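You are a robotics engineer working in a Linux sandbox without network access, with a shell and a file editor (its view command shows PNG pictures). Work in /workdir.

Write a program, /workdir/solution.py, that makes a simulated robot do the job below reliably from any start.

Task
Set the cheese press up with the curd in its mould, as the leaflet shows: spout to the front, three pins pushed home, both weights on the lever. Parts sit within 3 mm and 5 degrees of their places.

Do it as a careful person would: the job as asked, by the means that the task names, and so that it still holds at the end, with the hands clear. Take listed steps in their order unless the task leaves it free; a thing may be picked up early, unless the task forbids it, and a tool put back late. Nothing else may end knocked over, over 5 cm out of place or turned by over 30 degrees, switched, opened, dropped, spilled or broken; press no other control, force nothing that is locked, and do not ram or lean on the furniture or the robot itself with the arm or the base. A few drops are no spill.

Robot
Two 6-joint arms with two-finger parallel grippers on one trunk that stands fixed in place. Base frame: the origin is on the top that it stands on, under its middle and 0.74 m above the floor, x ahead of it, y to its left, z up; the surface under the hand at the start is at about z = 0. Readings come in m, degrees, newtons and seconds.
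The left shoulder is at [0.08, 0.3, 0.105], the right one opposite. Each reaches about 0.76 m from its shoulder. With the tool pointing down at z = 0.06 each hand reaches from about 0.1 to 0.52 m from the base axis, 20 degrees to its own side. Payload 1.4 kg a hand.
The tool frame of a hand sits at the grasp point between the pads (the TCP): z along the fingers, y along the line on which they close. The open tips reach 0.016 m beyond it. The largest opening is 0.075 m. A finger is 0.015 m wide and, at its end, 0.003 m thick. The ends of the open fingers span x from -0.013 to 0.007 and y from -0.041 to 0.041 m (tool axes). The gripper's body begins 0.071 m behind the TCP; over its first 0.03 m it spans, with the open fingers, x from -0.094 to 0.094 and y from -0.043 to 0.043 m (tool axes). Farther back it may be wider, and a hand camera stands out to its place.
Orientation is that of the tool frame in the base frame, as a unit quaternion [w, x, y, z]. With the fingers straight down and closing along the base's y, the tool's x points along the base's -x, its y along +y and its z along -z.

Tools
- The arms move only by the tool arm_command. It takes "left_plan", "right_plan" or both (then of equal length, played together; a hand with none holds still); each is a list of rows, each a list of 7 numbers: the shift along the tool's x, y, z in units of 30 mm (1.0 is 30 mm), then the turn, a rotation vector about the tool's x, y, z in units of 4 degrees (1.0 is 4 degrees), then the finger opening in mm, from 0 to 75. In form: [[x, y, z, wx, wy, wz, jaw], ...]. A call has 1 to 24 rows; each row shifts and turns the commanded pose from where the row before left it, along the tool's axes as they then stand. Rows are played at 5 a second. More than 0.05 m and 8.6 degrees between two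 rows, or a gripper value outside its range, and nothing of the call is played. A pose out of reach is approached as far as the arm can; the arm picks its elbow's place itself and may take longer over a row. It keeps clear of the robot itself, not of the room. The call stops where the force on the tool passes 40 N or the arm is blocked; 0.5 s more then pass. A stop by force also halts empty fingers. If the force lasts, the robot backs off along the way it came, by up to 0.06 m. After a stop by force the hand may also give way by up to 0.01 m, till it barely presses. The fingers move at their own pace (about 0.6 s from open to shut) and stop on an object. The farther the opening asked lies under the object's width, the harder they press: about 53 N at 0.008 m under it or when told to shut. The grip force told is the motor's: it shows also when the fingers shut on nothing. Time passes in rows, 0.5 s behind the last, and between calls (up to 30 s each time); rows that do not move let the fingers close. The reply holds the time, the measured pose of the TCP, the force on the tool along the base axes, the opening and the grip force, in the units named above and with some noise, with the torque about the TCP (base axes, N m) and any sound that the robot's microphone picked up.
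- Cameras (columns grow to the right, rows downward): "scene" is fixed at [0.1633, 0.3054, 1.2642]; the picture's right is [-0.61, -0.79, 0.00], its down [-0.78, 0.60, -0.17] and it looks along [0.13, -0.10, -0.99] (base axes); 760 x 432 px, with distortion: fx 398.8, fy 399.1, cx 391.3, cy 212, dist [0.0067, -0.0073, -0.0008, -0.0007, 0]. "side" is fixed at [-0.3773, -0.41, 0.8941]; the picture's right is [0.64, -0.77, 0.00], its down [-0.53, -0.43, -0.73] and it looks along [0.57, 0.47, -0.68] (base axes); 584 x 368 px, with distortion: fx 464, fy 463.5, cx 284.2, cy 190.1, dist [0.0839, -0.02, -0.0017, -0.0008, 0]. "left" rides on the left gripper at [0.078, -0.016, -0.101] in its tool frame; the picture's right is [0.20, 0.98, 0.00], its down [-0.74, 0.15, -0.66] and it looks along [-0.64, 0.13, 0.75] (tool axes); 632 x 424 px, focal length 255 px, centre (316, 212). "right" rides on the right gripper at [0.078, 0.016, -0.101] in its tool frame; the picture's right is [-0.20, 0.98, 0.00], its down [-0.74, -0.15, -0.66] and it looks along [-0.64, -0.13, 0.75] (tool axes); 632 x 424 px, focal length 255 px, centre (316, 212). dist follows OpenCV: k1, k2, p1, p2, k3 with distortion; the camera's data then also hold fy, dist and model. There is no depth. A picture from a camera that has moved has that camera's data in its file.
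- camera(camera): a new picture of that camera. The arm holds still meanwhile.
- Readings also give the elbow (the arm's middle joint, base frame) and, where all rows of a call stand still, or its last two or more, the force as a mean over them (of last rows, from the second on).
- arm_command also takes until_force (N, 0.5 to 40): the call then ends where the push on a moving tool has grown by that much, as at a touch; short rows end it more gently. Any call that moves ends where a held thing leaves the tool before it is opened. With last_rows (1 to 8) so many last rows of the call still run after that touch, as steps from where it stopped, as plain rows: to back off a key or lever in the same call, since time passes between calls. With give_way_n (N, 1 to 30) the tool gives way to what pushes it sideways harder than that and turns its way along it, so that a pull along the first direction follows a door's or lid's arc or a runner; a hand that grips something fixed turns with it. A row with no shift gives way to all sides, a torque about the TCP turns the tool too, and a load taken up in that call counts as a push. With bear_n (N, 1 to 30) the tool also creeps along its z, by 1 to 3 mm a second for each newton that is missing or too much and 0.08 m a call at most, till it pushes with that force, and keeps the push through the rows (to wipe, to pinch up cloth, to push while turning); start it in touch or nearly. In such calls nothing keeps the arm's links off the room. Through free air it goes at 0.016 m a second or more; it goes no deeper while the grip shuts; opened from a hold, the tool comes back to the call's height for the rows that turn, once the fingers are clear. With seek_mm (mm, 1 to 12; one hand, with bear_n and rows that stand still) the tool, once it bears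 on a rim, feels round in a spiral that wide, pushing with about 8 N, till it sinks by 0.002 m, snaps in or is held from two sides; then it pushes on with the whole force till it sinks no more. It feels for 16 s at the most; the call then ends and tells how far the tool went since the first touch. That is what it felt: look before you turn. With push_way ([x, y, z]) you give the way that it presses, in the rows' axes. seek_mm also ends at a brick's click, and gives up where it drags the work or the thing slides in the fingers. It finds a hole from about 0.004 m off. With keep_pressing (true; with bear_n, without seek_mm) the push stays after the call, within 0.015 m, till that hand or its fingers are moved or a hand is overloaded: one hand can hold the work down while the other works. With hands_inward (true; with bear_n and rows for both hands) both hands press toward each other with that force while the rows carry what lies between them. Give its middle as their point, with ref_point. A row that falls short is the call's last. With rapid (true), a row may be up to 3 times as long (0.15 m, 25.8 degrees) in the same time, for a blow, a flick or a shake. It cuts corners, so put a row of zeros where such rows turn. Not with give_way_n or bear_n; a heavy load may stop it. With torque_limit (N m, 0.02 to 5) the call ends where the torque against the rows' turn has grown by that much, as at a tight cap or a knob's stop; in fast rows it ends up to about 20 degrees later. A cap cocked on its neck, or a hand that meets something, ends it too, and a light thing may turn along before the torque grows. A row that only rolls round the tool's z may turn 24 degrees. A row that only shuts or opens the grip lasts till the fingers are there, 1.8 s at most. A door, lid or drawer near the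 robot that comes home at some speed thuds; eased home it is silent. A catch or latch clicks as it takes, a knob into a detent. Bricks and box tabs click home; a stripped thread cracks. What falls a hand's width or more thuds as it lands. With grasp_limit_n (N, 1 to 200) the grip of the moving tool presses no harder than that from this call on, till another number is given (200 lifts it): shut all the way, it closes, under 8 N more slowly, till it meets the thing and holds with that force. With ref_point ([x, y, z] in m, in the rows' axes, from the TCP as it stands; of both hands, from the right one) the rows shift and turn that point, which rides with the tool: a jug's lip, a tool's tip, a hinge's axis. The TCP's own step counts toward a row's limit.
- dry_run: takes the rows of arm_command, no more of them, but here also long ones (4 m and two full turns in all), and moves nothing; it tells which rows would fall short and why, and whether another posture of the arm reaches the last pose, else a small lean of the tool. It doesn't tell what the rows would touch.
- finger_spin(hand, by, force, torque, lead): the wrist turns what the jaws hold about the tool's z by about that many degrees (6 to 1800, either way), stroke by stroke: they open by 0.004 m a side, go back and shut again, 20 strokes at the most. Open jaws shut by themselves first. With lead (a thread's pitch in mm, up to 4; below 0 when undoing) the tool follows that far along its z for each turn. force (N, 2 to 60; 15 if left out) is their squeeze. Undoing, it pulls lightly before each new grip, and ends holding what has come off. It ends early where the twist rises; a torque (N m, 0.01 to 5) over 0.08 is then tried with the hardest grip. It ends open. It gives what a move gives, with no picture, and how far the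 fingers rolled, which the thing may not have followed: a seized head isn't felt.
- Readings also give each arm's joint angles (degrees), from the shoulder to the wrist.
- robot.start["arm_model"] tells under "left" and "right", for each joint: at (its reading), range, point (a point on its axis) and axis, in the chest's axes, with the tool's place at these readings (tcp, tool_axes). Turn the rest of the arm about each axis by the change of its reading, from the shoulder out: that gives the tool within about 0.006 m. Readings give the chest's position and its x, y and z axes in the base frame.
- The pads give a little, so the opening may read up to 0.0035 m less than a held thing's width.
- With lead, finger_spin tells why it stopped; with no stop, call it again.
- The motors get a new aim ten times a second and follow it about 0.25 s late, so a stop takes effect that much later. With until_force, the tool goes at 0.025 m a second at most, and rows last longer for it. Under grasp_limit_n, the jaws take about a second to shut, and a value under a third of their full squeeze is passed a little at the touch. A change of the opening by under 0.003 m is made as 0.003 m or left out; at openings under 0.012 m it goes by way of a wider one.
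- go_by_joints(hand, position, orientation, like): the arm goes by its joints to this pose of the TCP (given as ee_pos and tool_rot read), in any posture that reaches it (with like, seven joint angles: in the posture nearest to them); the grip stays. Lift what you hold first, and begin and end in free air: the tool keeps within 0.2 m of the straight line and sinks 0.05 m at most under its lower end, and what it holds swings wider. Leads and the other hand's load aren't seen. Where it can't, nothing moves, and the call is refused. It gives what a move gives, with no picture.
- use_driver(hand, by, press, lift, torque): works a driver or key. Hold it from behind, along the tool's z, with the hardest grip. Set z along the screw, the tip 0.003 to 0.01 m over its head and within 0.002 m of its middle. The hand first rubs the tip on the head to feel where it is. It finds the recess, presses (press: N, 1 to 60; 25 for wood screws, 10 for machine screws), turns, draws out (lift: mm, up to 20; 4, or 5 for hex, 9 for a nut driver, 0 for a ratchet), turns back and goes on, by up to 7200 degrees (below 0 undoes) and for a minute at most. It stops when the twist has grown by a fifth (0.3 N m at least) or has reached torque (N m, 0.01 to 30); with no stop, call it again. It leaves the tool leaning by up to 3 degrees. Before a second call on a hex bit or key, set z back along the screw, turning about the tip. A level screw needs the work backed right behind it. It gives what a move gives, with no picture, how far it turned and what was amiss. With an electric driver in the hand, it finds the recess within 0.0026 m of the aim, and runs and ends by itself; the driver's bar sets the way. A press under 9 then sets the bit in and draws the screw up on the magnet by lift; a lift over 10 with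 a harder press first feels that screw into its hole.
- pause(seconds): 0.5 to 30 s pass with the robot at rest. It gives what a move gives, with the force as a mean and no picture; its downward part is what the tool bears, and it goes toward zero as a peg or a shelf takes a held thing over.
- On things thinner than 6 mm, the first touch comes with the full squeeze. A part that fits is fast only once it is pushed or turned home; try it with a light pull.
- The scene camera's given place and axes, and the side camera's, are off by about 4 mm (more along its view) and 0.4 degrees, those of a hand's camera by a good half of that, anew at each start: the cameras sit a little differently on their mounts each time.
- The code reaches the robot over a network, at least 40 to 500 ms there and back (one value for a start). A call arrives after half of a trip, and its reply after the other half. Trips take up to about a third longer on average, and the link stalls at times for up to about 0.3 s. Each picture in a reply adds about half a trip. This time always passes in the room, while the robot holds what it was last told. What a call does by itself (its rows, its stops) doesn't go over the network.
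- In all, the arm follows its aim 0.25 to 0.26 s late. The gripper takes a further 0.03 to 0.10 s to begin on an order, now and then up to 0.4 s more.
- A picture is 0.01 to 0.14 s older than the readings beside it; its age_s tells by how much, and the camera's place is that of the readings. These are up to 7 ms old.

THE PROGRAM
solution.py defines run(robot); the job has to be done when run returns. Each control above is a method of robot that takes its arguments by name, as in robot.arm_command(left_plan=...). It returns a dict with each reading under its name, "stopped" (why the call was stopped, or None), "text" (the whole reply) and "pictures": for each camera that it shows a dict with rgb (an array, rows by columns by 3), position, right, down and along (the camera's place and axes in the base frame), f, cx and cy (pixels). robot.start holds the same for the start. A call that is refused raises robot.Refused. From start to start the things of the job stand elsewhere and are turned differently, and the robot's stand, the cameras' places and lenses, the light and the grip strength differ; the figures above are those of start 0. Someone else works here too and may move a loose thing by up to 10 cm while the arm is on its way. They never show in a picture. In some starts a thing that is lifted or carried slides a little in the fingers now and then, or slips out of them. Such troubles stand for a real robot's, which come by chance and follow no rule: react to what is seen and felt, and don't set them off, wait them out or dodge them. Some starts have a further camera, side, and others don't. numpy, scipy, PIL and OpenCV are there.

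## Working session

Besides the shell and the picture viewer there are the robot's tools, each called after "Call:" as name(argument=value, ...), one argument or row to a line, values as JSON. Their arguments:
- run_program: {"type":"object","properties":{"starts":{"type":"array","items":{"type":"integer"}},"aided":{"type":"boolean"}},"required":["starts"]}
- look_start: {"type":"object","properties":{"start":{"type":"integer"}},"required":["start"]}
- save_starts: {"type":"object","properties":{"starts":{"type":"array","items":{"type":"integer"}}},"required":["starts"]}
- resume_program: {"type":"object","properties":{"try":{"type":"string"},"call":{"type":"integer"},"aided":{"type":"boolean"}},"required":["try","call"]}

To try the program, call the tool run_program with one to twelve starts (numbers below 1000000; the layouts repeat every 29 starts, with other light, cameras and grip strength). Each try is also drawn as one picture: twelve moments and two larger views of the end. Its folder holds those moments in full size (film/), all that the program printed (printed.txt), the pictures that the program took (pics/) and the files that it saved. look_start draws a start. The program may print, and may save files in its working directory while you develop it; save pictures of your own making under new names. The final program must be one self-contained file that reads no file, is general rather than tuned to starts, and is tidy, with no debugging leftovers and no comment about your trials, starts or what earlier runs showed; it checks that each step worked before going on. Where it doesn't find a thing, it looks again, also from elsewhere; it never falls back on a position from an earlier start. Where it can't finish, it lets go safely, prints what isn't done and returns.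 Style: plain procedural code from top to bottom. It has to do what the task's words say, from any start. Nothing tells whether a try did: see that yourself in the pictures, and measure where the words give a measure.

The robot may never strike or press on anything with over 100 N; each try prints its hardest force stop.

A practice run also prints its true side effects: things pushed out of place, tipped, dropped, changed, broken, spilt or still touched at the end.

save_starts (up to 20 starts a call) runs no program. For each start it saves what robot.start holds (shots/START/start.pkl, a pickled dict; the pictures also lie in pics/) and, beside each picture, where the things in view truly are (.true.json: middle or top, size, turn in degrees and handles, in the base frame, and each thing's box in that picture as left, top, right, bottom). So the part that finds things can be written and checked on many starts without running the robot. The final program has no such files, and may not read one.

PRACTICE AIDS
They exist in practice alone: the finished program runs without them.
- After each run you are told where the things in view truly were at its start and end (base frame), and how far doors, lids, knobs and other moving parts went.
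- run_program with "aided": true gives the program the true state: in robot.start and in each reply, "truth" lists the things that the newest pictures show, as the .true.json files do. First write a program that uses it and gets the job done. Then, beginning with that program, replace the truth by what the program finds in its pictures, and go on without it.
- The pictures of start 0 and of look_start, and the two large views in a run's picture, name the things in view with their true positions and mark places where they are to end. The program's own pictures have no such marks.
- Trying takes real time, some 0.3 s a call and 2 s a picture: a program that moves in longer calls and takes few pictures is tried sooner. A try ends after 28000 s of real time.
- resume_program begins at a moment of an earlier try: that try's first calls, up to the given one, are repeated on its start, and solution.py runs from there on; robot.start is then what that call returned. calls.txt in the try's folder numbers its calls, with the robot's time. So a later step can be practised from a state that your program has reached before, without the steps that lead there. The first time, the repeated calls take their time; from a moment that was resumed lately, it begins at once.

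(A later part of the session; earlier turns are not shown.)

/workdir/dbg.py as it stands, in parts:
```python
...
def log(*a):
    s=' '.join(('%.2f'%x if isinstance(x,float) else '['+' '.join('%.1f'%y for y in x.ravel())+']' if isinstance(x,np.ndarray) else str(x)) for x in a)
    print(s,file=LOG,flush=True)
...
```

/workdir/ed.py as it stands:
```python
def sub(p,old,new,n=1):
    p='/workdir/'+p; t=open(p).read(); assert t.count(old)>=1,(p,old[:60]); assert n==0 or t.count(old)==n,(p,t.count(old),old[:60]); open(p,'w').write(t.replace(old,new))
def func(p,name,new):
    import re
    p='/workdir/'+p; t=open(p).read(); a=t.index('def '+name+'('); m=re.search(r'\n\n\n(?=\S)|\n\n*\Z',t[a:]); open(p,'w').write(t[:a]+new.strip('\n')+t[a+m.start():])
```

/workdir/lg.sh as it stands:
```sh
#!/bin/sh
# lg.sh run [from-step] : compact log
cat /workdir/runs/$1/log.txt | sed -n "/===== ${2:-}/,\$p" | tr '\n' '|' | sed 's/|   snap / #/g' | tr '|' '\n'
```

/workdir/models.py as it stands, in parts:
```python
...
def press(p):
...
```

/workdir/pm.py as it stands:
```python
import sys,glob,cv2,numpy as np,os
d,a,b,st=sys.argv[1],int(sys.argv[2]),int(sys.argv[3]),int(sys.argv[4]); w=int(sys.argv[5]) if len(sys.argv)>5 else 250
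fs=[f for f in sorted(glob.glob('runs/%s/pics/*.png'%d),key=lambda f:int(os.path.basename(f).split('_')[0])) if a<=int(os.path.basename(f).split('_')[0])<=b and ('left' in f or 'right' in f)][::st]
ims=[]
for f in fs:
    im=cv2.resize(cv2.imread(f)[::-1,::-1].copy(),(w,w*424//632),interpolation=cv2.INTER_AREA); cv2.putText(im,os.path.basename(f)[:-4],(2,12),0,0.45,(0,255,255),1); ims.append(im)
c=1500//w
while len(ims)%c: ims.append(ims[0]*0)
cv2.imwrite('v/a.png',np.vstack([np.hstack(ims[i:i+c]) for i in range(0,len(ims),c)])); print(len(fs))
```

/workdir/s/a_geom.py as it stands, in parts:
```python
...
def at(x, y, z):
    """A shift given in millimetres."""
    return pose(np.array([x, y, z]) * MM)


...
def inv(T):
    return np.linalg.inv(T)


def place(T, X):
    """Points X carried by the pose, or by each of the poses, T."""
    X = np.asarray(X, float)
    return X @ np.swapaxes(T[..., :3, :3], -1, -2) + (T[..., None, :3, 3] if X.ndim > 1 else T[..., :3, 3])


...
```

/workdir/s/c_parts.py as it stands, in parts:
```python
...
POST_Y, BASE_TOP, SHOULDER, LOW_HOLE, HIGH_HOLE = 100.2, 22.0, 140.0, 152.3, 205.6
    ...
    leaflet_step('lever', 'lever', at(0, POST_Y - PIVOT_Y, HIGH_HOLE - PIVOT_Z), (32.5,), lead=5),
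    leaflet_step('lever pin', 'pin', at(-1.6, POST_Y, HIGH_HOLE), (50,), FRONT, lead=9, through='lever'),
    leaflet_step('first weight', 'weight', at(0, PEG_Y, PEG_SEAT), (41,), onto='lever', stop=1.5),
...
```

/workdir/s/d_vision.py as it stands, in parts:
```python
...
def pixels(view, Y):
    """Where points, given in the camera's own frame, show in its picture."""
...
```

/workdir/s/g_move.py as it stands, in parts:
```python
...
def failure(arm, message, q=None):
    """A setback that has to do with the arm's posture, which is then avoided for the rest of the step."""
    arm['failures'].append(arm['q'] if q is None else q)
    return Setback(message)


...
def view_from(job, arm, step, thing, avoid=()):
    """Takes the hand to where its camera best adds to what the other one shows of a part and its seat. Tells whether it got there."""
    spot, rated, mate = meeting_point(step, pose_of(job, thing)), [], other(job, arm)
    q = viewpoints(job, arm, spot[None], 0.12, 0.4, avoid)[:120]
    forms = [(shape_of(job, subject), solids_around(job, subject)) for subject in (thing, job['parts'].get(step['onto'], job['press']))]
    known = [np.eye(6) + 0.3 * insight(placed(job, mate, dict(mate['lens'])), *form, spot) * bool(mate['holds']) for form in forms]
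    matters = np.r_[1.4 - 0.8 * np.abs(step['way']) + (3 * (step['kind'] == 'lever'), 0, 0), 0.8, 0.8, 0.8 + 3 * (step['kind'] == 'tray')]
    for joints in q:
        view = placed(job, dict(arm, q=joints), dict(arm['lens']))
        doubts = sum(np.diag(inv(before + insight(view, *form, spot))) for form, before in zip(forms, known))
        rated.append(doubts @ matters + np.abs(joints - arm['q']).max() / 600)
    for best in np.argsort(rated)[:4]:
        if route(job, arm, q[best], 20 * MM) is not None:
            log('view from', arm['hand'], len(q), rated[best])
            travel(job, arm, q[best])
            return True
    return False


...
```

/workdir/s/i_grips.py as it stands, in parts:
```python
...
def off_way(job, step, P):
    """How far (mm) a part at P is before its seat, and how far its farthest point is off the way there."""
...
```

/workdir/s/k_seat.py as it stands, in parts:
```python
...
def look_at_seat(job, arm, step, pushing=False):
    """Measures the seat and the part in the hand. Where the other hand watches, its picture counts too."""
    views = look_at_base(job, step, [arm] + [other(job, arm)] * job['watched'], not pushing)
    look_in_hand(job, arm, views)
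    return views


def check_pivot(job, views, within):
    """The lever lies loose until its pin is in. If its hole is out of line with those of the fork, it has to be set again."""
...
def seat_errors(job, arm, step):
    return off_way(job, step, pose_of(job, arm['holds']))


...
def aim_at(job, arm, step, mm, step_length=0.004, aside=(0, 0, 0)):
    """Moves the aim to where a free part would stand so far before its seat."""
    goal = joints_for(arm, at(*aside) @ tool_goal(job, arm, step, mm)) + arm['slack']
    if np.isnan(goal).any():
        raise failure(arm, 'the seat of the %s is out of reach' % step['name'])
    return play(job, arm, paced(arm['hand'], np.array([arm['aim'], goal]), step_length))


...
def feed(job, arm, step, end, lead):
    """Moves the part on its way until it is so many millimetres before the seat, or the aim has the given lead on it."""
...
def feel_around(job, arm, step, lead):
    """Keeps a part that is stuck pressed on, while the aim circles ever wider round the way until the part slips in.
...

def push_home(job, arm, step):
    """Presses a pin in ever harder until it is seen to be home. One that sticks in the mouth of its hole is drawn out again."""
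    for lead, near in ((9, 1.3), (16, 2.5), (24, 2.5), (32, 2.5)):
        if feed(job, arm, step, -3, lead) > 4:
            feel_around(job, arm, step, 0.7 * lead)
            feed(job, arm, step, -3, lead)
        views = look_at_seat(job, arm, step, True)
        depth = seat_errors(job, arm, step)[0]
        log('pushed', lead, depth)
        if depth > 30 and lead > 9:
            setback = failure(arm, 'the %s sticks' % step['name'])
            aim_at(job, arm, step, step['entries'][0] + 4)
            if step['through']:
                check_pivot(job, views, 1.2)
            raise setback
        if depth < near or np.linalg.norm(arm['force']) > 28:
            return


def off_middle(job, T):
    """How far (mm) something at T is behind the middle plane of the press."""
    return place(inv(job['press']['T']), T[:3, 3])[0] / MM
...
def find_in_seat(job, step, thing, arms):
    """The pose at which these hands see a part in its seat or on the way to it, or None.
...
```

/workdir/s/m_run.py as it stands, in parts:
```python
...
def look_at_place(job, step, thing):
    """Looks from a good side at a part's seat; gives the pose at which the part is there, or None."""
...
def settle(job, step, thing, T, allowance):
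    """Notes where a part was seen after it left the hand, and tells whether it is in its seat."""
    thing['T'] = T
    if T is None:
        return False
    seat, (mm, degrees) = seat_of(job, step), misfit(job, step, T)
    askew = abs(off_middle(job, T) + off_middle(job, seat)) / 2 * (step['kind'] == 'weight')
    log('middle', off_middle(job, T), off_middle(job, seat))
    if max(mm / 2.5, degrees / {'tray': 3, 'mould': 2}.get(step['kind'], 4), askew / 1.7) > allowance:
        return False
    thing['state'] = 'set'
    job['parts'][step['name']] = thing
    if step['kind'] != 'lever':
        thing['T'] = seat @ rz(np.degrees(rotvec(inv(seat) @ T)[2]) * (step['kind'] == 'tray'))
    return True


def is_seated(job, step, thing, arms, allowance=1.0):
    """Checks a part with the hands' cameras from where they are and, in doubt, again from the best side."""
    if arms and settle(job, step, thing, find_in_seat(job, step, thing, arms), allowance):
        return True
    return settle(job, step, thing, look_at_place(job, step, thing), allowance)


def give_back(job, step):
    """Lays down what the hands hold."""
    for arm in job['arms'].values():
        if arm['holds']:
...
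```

```bash
cd /workdir; cat > /tmp/e.py <<'E'
from ed import *
func('s/k_seat.py','push_home','''def push_home(job, arm, step):
    """Presses a pin in ever harder until it is seen to be home, or to lose ground because the fingers have met the press.
    One that sticks in the mouth of its hole is drawn out again."""
    before = np.inf
    for lead, near in ((9, 1.3), (16, 1.8), (24, 1.8), (32, 1.8)):
        if feed(job, arm, step, -3, lead) > 11:
            feel_around(job, arm, step, 0.7 * lead)
            feed(job, arm, step, -3, lead)
        views = look_at_seat(job, arm, step, True)
        depth = seat_errors(job, arm, step)[0]
        log('pushed', lead, depth)
        if depth > 30 and lead > 9:
            setback = failure(arm, 'the %s sticks' % step['name'])
            aim_at(job, arm, step, step['entries'][0] + 4)
            if step['through']:
                check_pivot(job, views, 1.2)
            raise setback
        if depth < near or before + 0.4 < depth < 11 or np.linalg.norm(arm['force']) > 28:
            return
        before = depth
''')
sub('s/c_parts.py',"at(-1.6, POST_Y, HIGH_HOLE), (50,)","at(-2.4, POST_Y, HIGH_HOLE), (49.2,)")
sub('s/m_run.py',"max(mm / 2.5, degrees","max(mm / {'pin': 2.1}.get(step['kind'], 2.5), degrees")
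func('s/m_run.py','is_seated','''def is_seated(job, step, thing, arms, allowance=1.0):
    """Checks a part with the hands' cameras from where they are and, in doubt, again from the best side.
    A pin that seems to stand out is rather pushed once more."""
    T = find_in_seat(job, step, thing, arms) if arms else None
    if settle(job, step, thing, T, allowance):
        return True
    if T is not None and step['kind'] == 'pin' and allowance < 1.07 and off_way(job, step, T)[0] > 2:
        return False
    return settle(job, step, thing, look_at_place(job, step, thing), allowance)
''')
sub('s/g_move.py',"np.r_[1.4 - 0.8 * np.abs(step['way']) +","np.r_[1.4 + (-0.8 if mate['holds'] else 1.5) * np.abs(step['way']) +")
E
PYTHONPATH=. python3 /tmp/e.py; grep -l "come out" runs/*/printed.txt; echo; ls runs | grep -c "^0\(3[6-9]\|4\)"; for r in runs/036* runs/04[036]*; do sed -n '/===== curd/,/===== follower/p' $r/log.txt | awk -v r=${r##*start} '/^grip curd/{g=$3" lean "$6} /^release/{if(!rel)rel=$2" "$3} /^feed/{if(!rel){f=$0}} /^seated mould/{if(!m)m=$(NF-4)" "$(NF-3)} END{sub(/^feed /,"",f); print r,g,"|",f,"| rel",rel,"| mould",m}'; done
```

```text
runs/030_start0/printed.txt
runs/031_start2/printed.txt
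runs/033_start2/printed.txt
runs/034_start12/printed.txt
runs/036_start22/printed.txt
runs/039_start136/printed.txt
runs/040_start143/printed.txt
runs/041_start1007/printed.txt
runs/041_start1008/printed.txt
runs/043_start1007/printed.txt
runs/045_start1015/printed.txt
runs/045_start1022/printed.txt

71
13 left lean 20.00 | 45.02 45.19 0.08 [0.0 -0.1 0.0 0.2 -0.1 -0.3] [-1.3 1.5 -2.7] None | rel 45.45 1.81 | mould 1.45 0.26
15 left lean 20.00 | 43.33 45.17 0.38 [0.1 -0.3 -0.0 0.1 -0.3 -0.0] [0.7 0.0 -1.2] None | rel 46.18 0.58 | mould 1.22 0.42
19 left lean 20.00 | 45 45.63 0.90 [-0.4 0.8 -0.0 -0.5 0.3 -0.6] [-0.9 1.0 -1.8] None | rel 46.42 1.20 | mould 1.29 0.56
21 left lean 30.00 | 45 45.75 0.49 [0.3 -0.5 0.0 0.4 0.4 -0.2] [1.4 -0.5 -0.9] None | rel 45.81 0.70 | mould 0.81 0.06
22 left lean 20.00 | 45 45.75 0.92 [0.9 -0.2 0.0 -0.1 0.3 -0.2] [1.0 0.3 -0.5] None | rel 45.45 0.51 | mould 4.57 2.74
23 left lean 20.00 | 45.30 44.71 0.40 [-0.2 0.3 0.0 0.1 -0.0 0.1] [0.4 -1.3 -0.3] None | rel 44.49 0.74 | mould 1.35 0.08
25 left lean 20.00 | 45.35 45.42 1.65 [-0.5 1.4 0.0 0.3 0.1 0.3] [0.8 -0.3 0.3] None | rel 45.95 0.66 | mould 1.10 0.55
4 left lean 20.00 | 43.10 43.93 1.07 [-0.7 -0.2 0.0 -0.3 0.3 -0.6] [0.7 0.1 -0.6] None | rel 44.26 0.89 | mould 1.23 0.25
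5 left lean 20.00 | 45.16 45.00 1.63 [0.6 1.5 0.0 -0.2 0.3 0.2] [1.7 -1.3 -1.2] None | rel 44.25 1.60 | mould 1.15 0.29
9 left lean 20.00 | 45.52 45.66 1.03 [-0.5 0.5 0.0 0.2 0.3 -0.2] [2.0 -1.2 -1.1] None | rel 45.71 0.32 | mould 1.05 0.43
118 right lean 20.00 | 45.08 44.86 1.42 [-0.8 0.8 0.0 0.2 0.4 0.1] [2.2 0.0 -1.5] None | rel 43.90 1.13 | mould 1.04 0.33
132 left lean 20.00 | 45.51 44.37 1.29 [-0.3 1.2 -0.0 0.2 -0.2 -0.0] [1.2 -2.0 -0.6] None | rel 44.89 1.02 | mould 0.97 0.48
141 left lean 20.00 | 45 43.87 0.51 [0.6 0.1 0.0 0.2 0.4 -0.3] [1.4 -1.1 -0.8] None | rel 43.25 0.49 | mould 0.70 0.65
142 left lean 20.00 | 45.35 45.58 0.31 [0.1 0.2 0.0 0.2 0.1 -0.2] [0.6 0.4 0.0] None | rel 44.66 1.38 | mould 1.30 0.33
143 left lean 20.00 | 44 44.26 1.08 [0.5 0.8 0.0 0.2 0.0 -0.0] [2.6 -1.5 -0.9] None | rel 44.73 0.91 | mould 6.44 3.22
144 left lean 25.00 | 45 44.48 1.33 [0.8 -1.0 0.0 0.1 -0.2 -0.2] [-2.9 4.3 -3.7] None | rel 43.87 0.44 | mould 0.88 0.30
1003 left lean 20.00 | 45 44.22 1.56 [0.4 1.1 0.0 0.4 -0.1 0.2] [-2.5 2.0 -3.2] None | rel 44.86 1.61 | mould 1.13 0.82
1007 left lean 30.00 | 45 45.22 0.73 [-0.5 0.6 -0.0 0.0 -0.1 -0.1] [1.6 -1.3 0.0] None | rel 44.63 1.44 | mould 5.26 2.37
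1009 left lean 20.00 | 45 45.20 0.75 [-0.7 -0.2 -0.0 -0.2 -0.1 -0.4] [0.6 -0.1 0.0] None | rel 45.41 1.16 | mould 1.74 0.34
1017 right lean 20.00 | 45 45.08 1.01 [0.9 0.4 0.0 0.1 0.0 0.3] [-0.2 0.2 -1.3] None | rel 45.06 0.54 | mould 0.95 0.11
1019 left lean 20.00 | 43.87 44.92 0.84 [-0.4 -0.8 0.0 0.3 -0.0 -0.5] [-0.1 -1.2 -0.2] None | rel 44.63 1.05 | mould 1.26 0.38
1022 left lean 20.00 | 45 45.62 1.01 [-0.7 -0.7 -0.0 -0.1 -0.0 0.1] [0.6 -0.1 -0.9] None | rel 46.03 0.95 | mould 1.16 0.07
```

```bash
cd /workdir; for r in 036_start22 040_start143 043_start1007; do echo "## $r"; ./lg.sh $r curd | sed -n '/^line up/,/^seated mould/p' | grep -v "^sight\|^in hand\|^view from" | sed '/^seated mould/q' | cut -c1-125; done
```

```text
## 036_start22
line up 80.28 0.70 0.70
onto 0.83 229 [-0.0 0.0 0.0 -0.0 -0.0 -0.0] E[-0.4 8.1 0.6] #58 #59
line up 79.80 1.31 1.31
onto 0.82 227 [-0.0 0.0 -0.0 -0.0 -0.0 -0.0] E[-0.4 8.1 0.6] #62 #63
line up 80.86 0.83 0.83
onto 0.79 216 [0.1 -0.0 -0.0 -0.0 -0.0 -0.0] E[-0.3 8.1 0.5] #66 #67
line up 80.63 0.48 0.48
feed 71 71.24 1.09 [0.3 -1.1 0.0 0.1 0.1 -0.1] [0.5 -0.5 0.0] None
onto 0.77 214 [-0.1 0.1 -0.0 0.0 -0.0 0.0] E[0.6 7.2 0.5] #70 #71
entered 70.56 0.69
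feed 66 65.50 0.53 [-0.3 -0.4 -0.0 -0.1 -0.1 -0.1] [1.7 0.2 -0.3] None
onto 0.84 235 [-0.8 0.2 0.0 0.0 -0.0 0.0] E[-0.2 7.3 0.5] #74 #75
line up 63.38 0.69 0.69
feed 55 56.86 1.16 [0.0 -1.0 -0.0 -0.2 -0.1 -0.2] [0.8 0.1 0.7] None
feed 53.14 54.69 0.51 [0.1 -0.4 -0.0 -0.2 -0.0 -0.1] [0.6 0.2 -0.5] None
onto 0.84 237 [-0.3 -0.0 0.0 -0.0 0.0 -0.0] E[0.5 7.3 0.5] #78 #79
entered 54.50 0.32
feed 45 45.75 0.92 [0.9 -0.2 0.0 -0.1 0.3 -0.2] [1.0 0.3 -0.5] None
onto 0.82 230 [-0.0 -0.0 -0.1 -0.0 0.0 -0.0] E[0.5 7.3 0.4] #82 #83
release 45.45 0.51
withdraw 288 [12.1 13.2 16.1 22.3]
onto 0.71 163 [1.4 -1.8 0.4 0.0 0.0 0.0] E[-0.0 6.5 -3.2] #86 #87
sunk -0.019500356 0.02332111 0.121650875
onto 0.83 151 [0.5 -0.8 0.5 -0.0 0.1 -0.7] E[0.0 6.9 -0.2 y-0.9] #88 #89
seated mould [99.7] 4.57 2.74 E[0.0 6.9 0.4] #90 #91
## 040_start143
line up 81.31 1.07 1.07
onto 0.91 260 [0.0 0.0 0.0 -0.0 0.0 -0.0] E[0.2 6.3 0.5] #54 #55
line up 80.60 0.99 0.99
onto 0.90 250 [-0.1 -0.1 0.1 -0.0 0.0 -0.0] E[0.1 6.2 0.5] #58 #59
line up 80.73 0.94 0.94
onto 0.91 253 [0.0 0.0 -0.1 -0.0 0.0 -0.0] E[0.1 6.2 0.5] #62 #63
line up 81.90 1.89 1.89
feed 71.90 71.12 0.79 [0.8 -0.3 0.0 0.1 0.4 0.0] [1.2 -0.2 -0.6] None
onto 0.89 252 [0.1 0.0 -0.1 -0.0 0.0 -0.0] E[0.2 6.2 0.3] #66 #67
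entered 71.62 1.27
feed 66 64.98 1.02 [0.7 -0.8 0.0 -0.0 0.4 0.0] [-1.6 1.2 -2.6] None
onto 0.90 263 [-0.0 0.0 -0.0 -0.0 -0.0 0.0] E[0.2 6.3 0.3] #70 #71
line up 64.38 0.26 0.26
feed 55 56.20 2.21 [1.8 1.3 -0.0 -0.1 0.1 0.2] [-0.6 0.7 -0.5] None
feed 53.80 54.34 1.35 [0.7 1.2 0.0 0.1 0.3 0.1] [0.4 -0.5 -1.4] None
onto 0.89 259 [-0.0 -0.1 -0.0 -0.0 0.0 -0.0] E[0.2 6.2 0.3] #74 #75
entered 54.92 0.37
feed 45 45.91 1.63 [1.4 0.4 -0.0 0.1 -0.2 -0.0] [1.1 -1.1 -0.3] None
feed 44 44.26 1.08 [0.5 0.8 0.0 0.2 0.0 -0.0] [2.6 -1.5 -0.9] None
onto 0.86 253 [0.1 0.1 -0.1 0.0 0.0 -0.0] E[0.3 6.3 0.1] #78 #79
release 44.73 0.91
withdraw 0 [13.0 13.8 17.9 23.5]
onto 0.68 181 [-1.1 2.2 0.3 -0.0 0.0 -0.0] E[-1.8 3.5 -4.6] #82 #83
sunk -0.037897747 0.023563478 0.116098315
sunk -0.0056636557 0.05662897 nan
onto 0.76 177 [-0.7 0.6 0.1 0.0 0.0 -2.5] E[0.3 6.4 -0.5 y-1.1] #84 #85
seated mould [84.2 91.5] 6.44 3.22 E[-0.2 6.2 -0.3] #86 #87
## 043_start1007
line up 80.24 0.45 0.45
feed 71 71.05 1.67 [-1.3 -1.2 -0.1 -0.0 -0.8 -0.3] [2.1 -1.9 -0.8] None
onto 0.90 198 [0.0 -0.0 -0.0 -0.1 -0.0 -0.0] E[6.1 8.1 0.9] #119 #120
entered 70.50 0.90
feed 66 65.01 1.22 [-1.1 -0.6 -0.0 -0.1 -0.5 -0.3] [1.6 -2.4 -0.3] None
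onto 0.92 205 [-0.1 0.0 -0.1 -0.1 -0.0 -0.0] E[7.0 8.2 0.8] #123 #124
line up 63.43 1.98 1.98
onto 0.84 188 [-0.1 0.2 0.1 -0.1 -0.0 -0.0] E[6.9 8.4 0.9] #127 #128
line up 65.10 1.22 1.22
onto 0.83 188 [-0.0 -0.0 0.0 -0.1 -0.0 -0.0] E[6.9 7.4 0.9] #131 #132
line up 61.87 1.68 1.68
onto 0.91 206 [0.1 0.0 -0.1 -0.0 -0.0 -0.0] E[7.0 7.5 0.8] #135 #136
line up 62.92 0.45 0.45
feed 55 55.18 1.39 [-1.4 0.1 -0.0 -0.0 -0.2 -0.1] [2.4 -3.6 -0.4] None
onto 0.85 198 [-0.1 0.1 -0.1 -0.0 -0.0 -0.0] E[6.9 7.6 0.8] #139 #140
entered 54.55 1.40
feed 45 45.22 0.73 [-0.5 0.6 -0.0 0.0 -0.1 -0.1] [1.6 -1.3 0.0] None
onto 0.81 191 [0.0 -0.0 -0.1 -0.0 -0.0 -0.0] E[6.9 7.6 0.7] #143 #144
release 44.63 1.44
withdraw 0 [13.4 13.6 15.2 18.6]
onto 0.54 98 [2.1 -0.1 0.3 -0.0 0.0 -0.0] E[7.0 8.5 -3.0] #147 #148
sunk -0.103667974 -0.044593897 0.10158292
sunk -0.099134155 -0.05893821 nan
middle 2.07 2.07
onto 0.84 52 [0.6 -0.9 0.2 -0.0 0.0 -0.0] E[7.8 7.8 -0.3 y-0.3] #149 #150
seated mould [103.6] 5.26 2.37 E[6.7 8.0 0.7] #151 #152
```

```bash
cd /workdir; python3 - <<'E'
import pickle,cv2,numpy as np
exec(open('/workdir/dev.py').read())
ims=[]
for r,ns in (('036_start22',(82,83,86,87)),('040_start143',(78,79,82,83)),('043_start1007',(143,144,147,148))):
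    row=[]
    for n in ns:
        v,items,_=pickle.load(open('runs/%s/snap%03d.pkl'%(r,n),'rb')); T=items[0][1]
        Y=place(inv(v['T']),place(T,np.array([0,0,0.045]))); uv=pixels(v,Y); h=0.075*v['f'][0]/Y[2]
        im=cv2.getRectSubPix(np.ascontiguousarray(v['rgb'][...,::-1]),(int(2*h),int(2*h)),tuple(map(float,uv)))
        row.append(cv2.resize(im[::-1,::-1].copy(),(330,330),interpolation=cv2.INTER_CUBIC))
    ims.append(np.hstack(row))
cv2.imwrite('v/a.png',np.vstack(ims))
E
```

```text
(no output)
```

View /workdir/v/a.png

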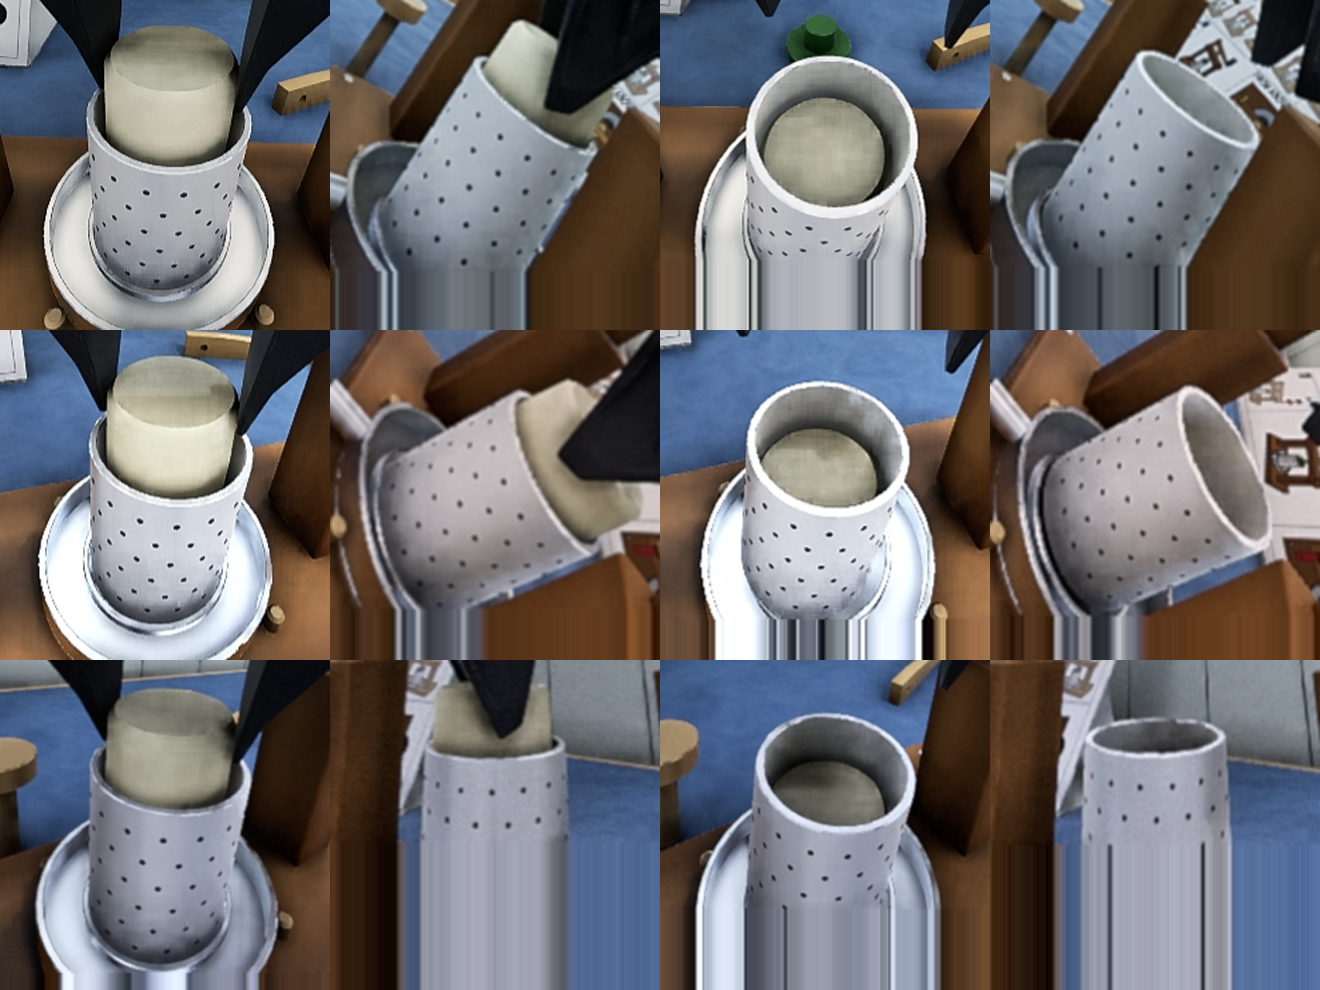

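```bash
cd /workdir; ls runs/045_start1022/pics | grep png | sort -n | tail -52 | tr '\n' ' ' | sed 's/.png//g'; python3 pm.py 045_start1022 178 290 2 250; grep -n "def hover" -A22 s/*.py | cut -d- -f3- | cut -c1-180; grep -n "def opening" -A4 s/*.py | cut -d- -f3-;  grep -n "def set_jaw" -A12 s/*.py | cut -d- -f3-; grep -n "def obstacles" -A8 s/*.py | cut -d- -f3-
```

```text
309_right 311_left 312_right 317_left 318_right 323_left 324_right 326_left 327_right 334_left 335_right 338_left 339_right 343_left 344_right 346_left 347_right 349_left 350_right 356_left 357_right 363_left 364_right 369_left 370_right 374_left 375_right 377_left 378_right 381_left 387_left 399_left 406_scene 408_left 411_left 416_left 418_left 420_left 422_left 431_left 434_left 440_left 442_left 444_left 451_scene 453_left 456_left 461_left 463_left 465_left 467_left 469_left 21
s/i_grips.py:67:def hover(step):
    return step['entries'][0] + (11 if step['kind'] == 'lever' else 7)


def nest(job, step):
    """The mould, for a part that goes into it: the fingers are kept off that by how they grip."""
    return [job['parts']['mould']] if step['onto'] == 'mould' else []


def placing_ease(job, arm, thing, step, G, widths):
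    """For each turn of the part at its seat and each grip, the ease of setting it there."""
    path = along(job, step, np.linspace(step['stop'], hover(step), 4))
    T = path @ (KINDS[step['kind']]['turns'][:, None] @ G)[:, :, None]
    blocks = obstacles(job, [thing] + nest(job, step))
    over_rim = (G[:, 2, 2] < -0.44) | (step['onto'] != 'mould')
    return np.where(over_rim, np.minimum(ease(arm, T, opening(widths), blocks), ease(arm, T[:, :, :2], widths, blocks)), -1)


def approach(T, airborne=False):
    """Tool poses from the grip T back to where the fingers are clear of the thing: upward between them, or in the air backward."""
    way = -T[..., :3, 2] if airborne else unit(UP - T[..., :3, 1] * T[..., 2:3, 1])
    return pose(way[..., None, :] * np.array([[0], [0.025], [0.055]])) @ T[..., None, :, :]

s/i_grips.py:3:def opening(width):
    return np.minimum(np.maximum(width + 14, 18), 75)


def hand_balls(arm, G, jaw):
s/g_move.py:105:def set_jaw(job, arm, mm, **options):
    arm['jaw'] = float(np.clip(mm, 0, 75))
    return play(job, arm, np.array([arm['aim']] * 2), **options)


# ---------------------------------------------------------------- looking with the hand cameras

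def arm_solids(arm, whole=True):
    """What an arm hides from a camera: its fingers and gripper and, for any camera but its own, all the rest."""
    F = true_frames(arm, arm['q'])
    parts = [(6, finger_shape(arm['gap']))] + whole * [(k, box(*size, ANY)) for k, size in LINK_BOXES]
    return [planes @ inv(F[k]) for k, form in parts for planes in form['solids']]

s/f_plan.py:72:def obstacles(job, without=()):
    blocks = list(job['fixtures'])
    for thing in job['things']:
        if thing['T'] is not None and thing['state'] != 'held' and not any(thing is left_out for left_out in without):
            blocks += [(thing['T'] @ B, half, r) for B, half, r in KINDS[thing['kind']]['shape']['blocks']]
    return blocks


def ease(arm, T, jaw, blocks):
```

View /workdir/v/a.png

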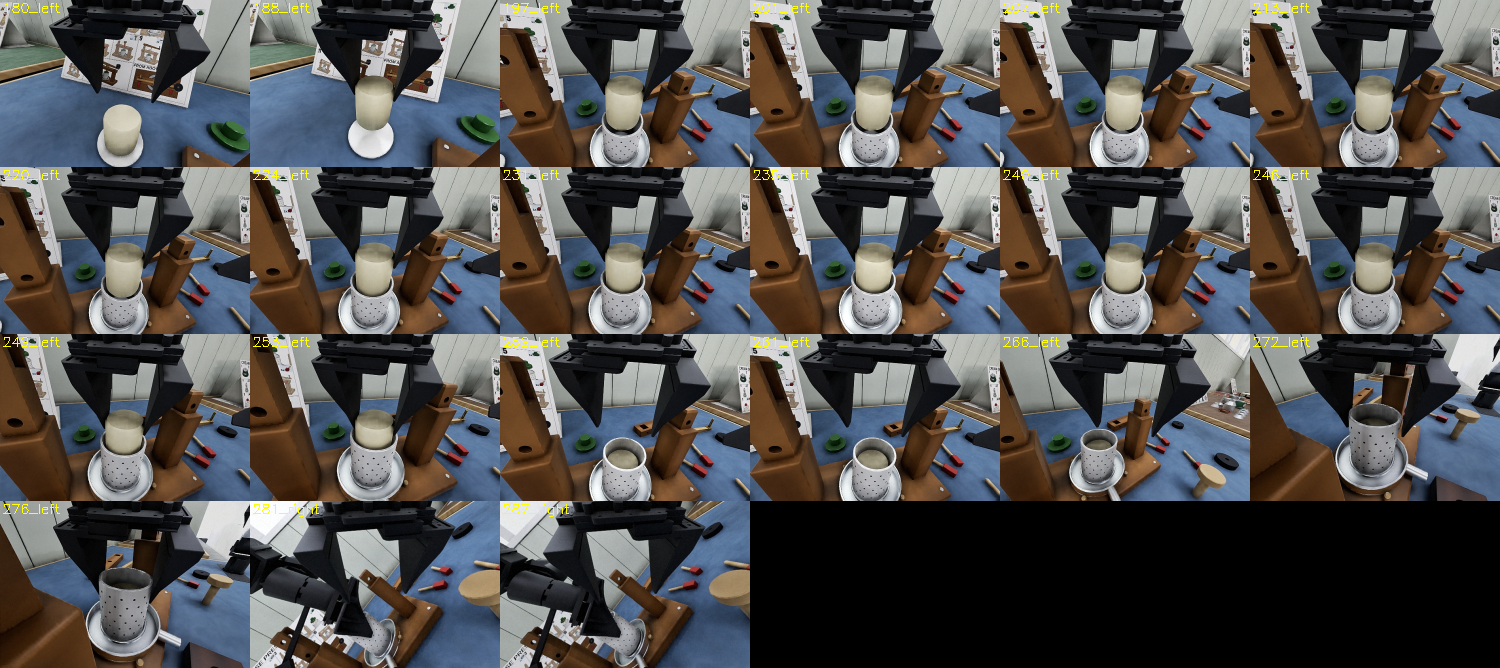

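```bash
cd /workdir; python3 - <<'E'
import cv2,numpy as np
ims=[]
for n in ('280_left','311_left','323_left','346_left','369_left','377_left','381_left','387_left','399_left','408_left','312_right','378_right'):
    im=cv2.imread('runs/045_start1022/pics/%s.png'%n)
    if im is None: im=np.zeros((424,632,3),np.uint8)
    im=im[::-1,::-1][130:424,190:440].copy(); cv2.putText(im,n,(2,12),0,0.45,(0,255,255),1); ims.append(im)
cv2.imwrite('v/a.png',np.vstack([np.hstack(ims[:6]),np.hstack(ims[6:])]))
E
grep -n "def on_its_way" -B12 -A6 s/*.py | cut -d- -f3- | cut -c1-200; grep -n "def gentle" -A4 s/*.py | cut -d- -f3-; grep -n "^def play" -A42 s/*.py | cut -d- -f3- | cut -c1-200
```

```text
    return turns[np.argmax(np.einsum('ij,nij->n', P[:3, :3], (seat_of(job, step) @ turns)[:, :3, :3]))]


def off_way(job, step, P):
    """How far (mm) a part at P is before its seat, and how far its farthest point is off the way there."""
    K, seat = KINDS[step['kind']], along(job, step, 0) @ nearest_turn(job, step, P)
    way = unit(along(job, step, 1)[:3, 3] - seat[:3, 3])
    points = K['balls'][:, :3] * (UP if len(K['turns']) > 2 else 1)
    errors = (place(P, points) - place(seat, points)) / MM
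    return (meeting_point(step, P) - meeting_point(step, seat)) @ way / MM, np.linalg.norm(errors - np.outer(errors @ way, way), axis=1).max()


s/i_grips.py:61:def on_its_way(job, step, P):
    """Whether a part at P is already in its seat or in the way to it."""
    depth, aside = off_way(job, step, P)
    return bool(-8 < depth < hover(step) + 3 and aside < 16)


def hover(step):
s/f_plan.py:115:def gentle(arm):
    """Whether the arm holds something soft, and so only lightly."""
    return bool(arm['holds']) and KINDS[arm['holds']['kind']]['squeeze'] < 10


s/g_move.py:34:def play(job, arm, aims, **options):
    """Moves the motors' aim through these joint angles, one to a row."""
    hand = arm['hand']
    for i in range(0, len(aims), 24):
        T = link_frames(hand, np.vstack([arm['aim'], aims[i:i + 24]]))[6]
        steps = inv(T[:-1]) @ T[1:]
        rows = np.c_[steps[:, :3, 3] / 0.03, np.degrees(rotvec(steps)) / 4, np.full(len(steps), arm['jaw'])]
        try:
            reply = note(job, job['robot'].arm_command(**{hand + '_plan': rows.tolist()}, **options))
        except job['robot'].Refused as refusal:
            raise failure(arm, 'a move of the %s arm was refused: %s' % (hand, refusal))
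        if 'out of reach' in reply['text']:
            reply = dict(reply, stopped=reply['stopped'] or 'out of reach')
        arm['aim'] = arm['q'] if reply['stopped'] else aims[i:i + 24][-1]
        if reply['stopped']:
            break
    return reply


def paced(hand, path, step):
    """Rows along a path of joint angles, each moving the tool by about one step at most, gently at both ends."""
    q = np.vstack([np.linspace(a, b, 20, endpoint=False) for a, b in zip(path, path[1:])] + [path[-1]])
    T = link_frames(hand, q)[6]
    steps = inv(T[:-1]) @ T[1:]
    effort = np.maximum(np.linalg.norm(steps[:, :3, 3], axis=1), np.linalg.norm(rotvec(steps), axis=1) * 0.3)
    s = np.r_[0, np.cumsum(effort + 1e-9)]
    pace = np.r_[0.4, np.ones(int(s[-1] / step)), 0.5, 0.2]
    marks = np.cumsum(pace) / pace.sum() * s[-1]
    return np.stack([np.interp(marks, s, q[:, j]) for j in range(6)], -1)


def travel(job, arm, goal):
    """Goes to these joint readings by a free way. Tight stretches are taken slowly and in pieces, each from the readings."""
    if np.isnan(goal).any():
        raise Setback('out of the %s arm\'s reach' % arm['hand'])
    for margin in (28 * MM, 20 * MM, 13 * MM, 8 * MM):
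        path = route(job, arm, goal, margin)
        if path is not None:
            break
    else:
        raise failure(arm, 'no free way for the %s arm' % arm['hand'], goal)
    rows = paced(arm['hand'], path, 0.012)
    tight = clearance(arm, rows, *surroundings(job, arm)) < 21 * MM

s/k_seat.py:38:def play_of(part):
    """How a seated part can still move, as arguments of measure."""
    if part['kind'] == 'lever':
        return loose(1.5, (1, 0.7, 0.7)), (7, 4, 3), place(part['T'], MM * np.array([0, PIVOT_Y, PIVOT_Z]))
    return loose((1, 1, 0.3), (0.1, 0.1, 0.5)), (7, 4, 3)


def seat_errors(job, arm, step):
    return off_way(job, step, pose_of(job, arm['holds']))


def tool_goal(job, arm, step, mm):
    return along(job, step, mm) @ arm['turn'] @ inv(arm['grip'])


def check_strain(job, arm, step, reply):
    """Only a pin needs a firm push. Any other part that takes one has met something."""
    if step['kind'] != 'pin' and (np.linalg.norm(arm['force']) > 25 or 'limit' in (reply['stopped'] or '')):
        setback = failure(arm, 'the %s has met something on its way' % step['name'])
        back_out(job, arm, step)
        raise setback


def aim_at(job, arm, step, mm, step_length=0.004, aside=(0, 0, 0)):
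    """Moves the aim to where a free part would stand so far before its seat."""
    goal = joints_for(arm, at(*aside) @ tool_goal(job, arm, step, mm)) + arm['slack']
    if np.isnan(goal).any():
        raise failure(arm, 'the seat of the %s is out of reach' % step['name'])
    return play(job, arm, paced(arm['hand'], np.array([arm['aim'], goal]), step_length))


def lead_error(job, arm, step):
    """How far (mm) the held part is off its way, mainly at the end that goes in first."""
    P = pose_of(job, arm['holds'])
    aside = off_way(job, step, P)[1]
    if step['kind'] not in ('pin', 'lever'):
        return aside
    tip, matters = ((39, 0, 0), (0, 1, 1)) if step['kind'] == 'pin' else ((0, PIVOT_Y, 5), (1, 0.6, 0))
    return max(np.linalg.norm((place(P, MM * np.array(tip)) - place(along(job, step, 0), MM * np.array(tip))) * matters) / MM, aside / 3)


def line_up(job, arm, step, mm, within, tries=4):
    """Corrects and looks until the part is seen to stand in line with its seat. Play in the joints shows only in pictures."""
```

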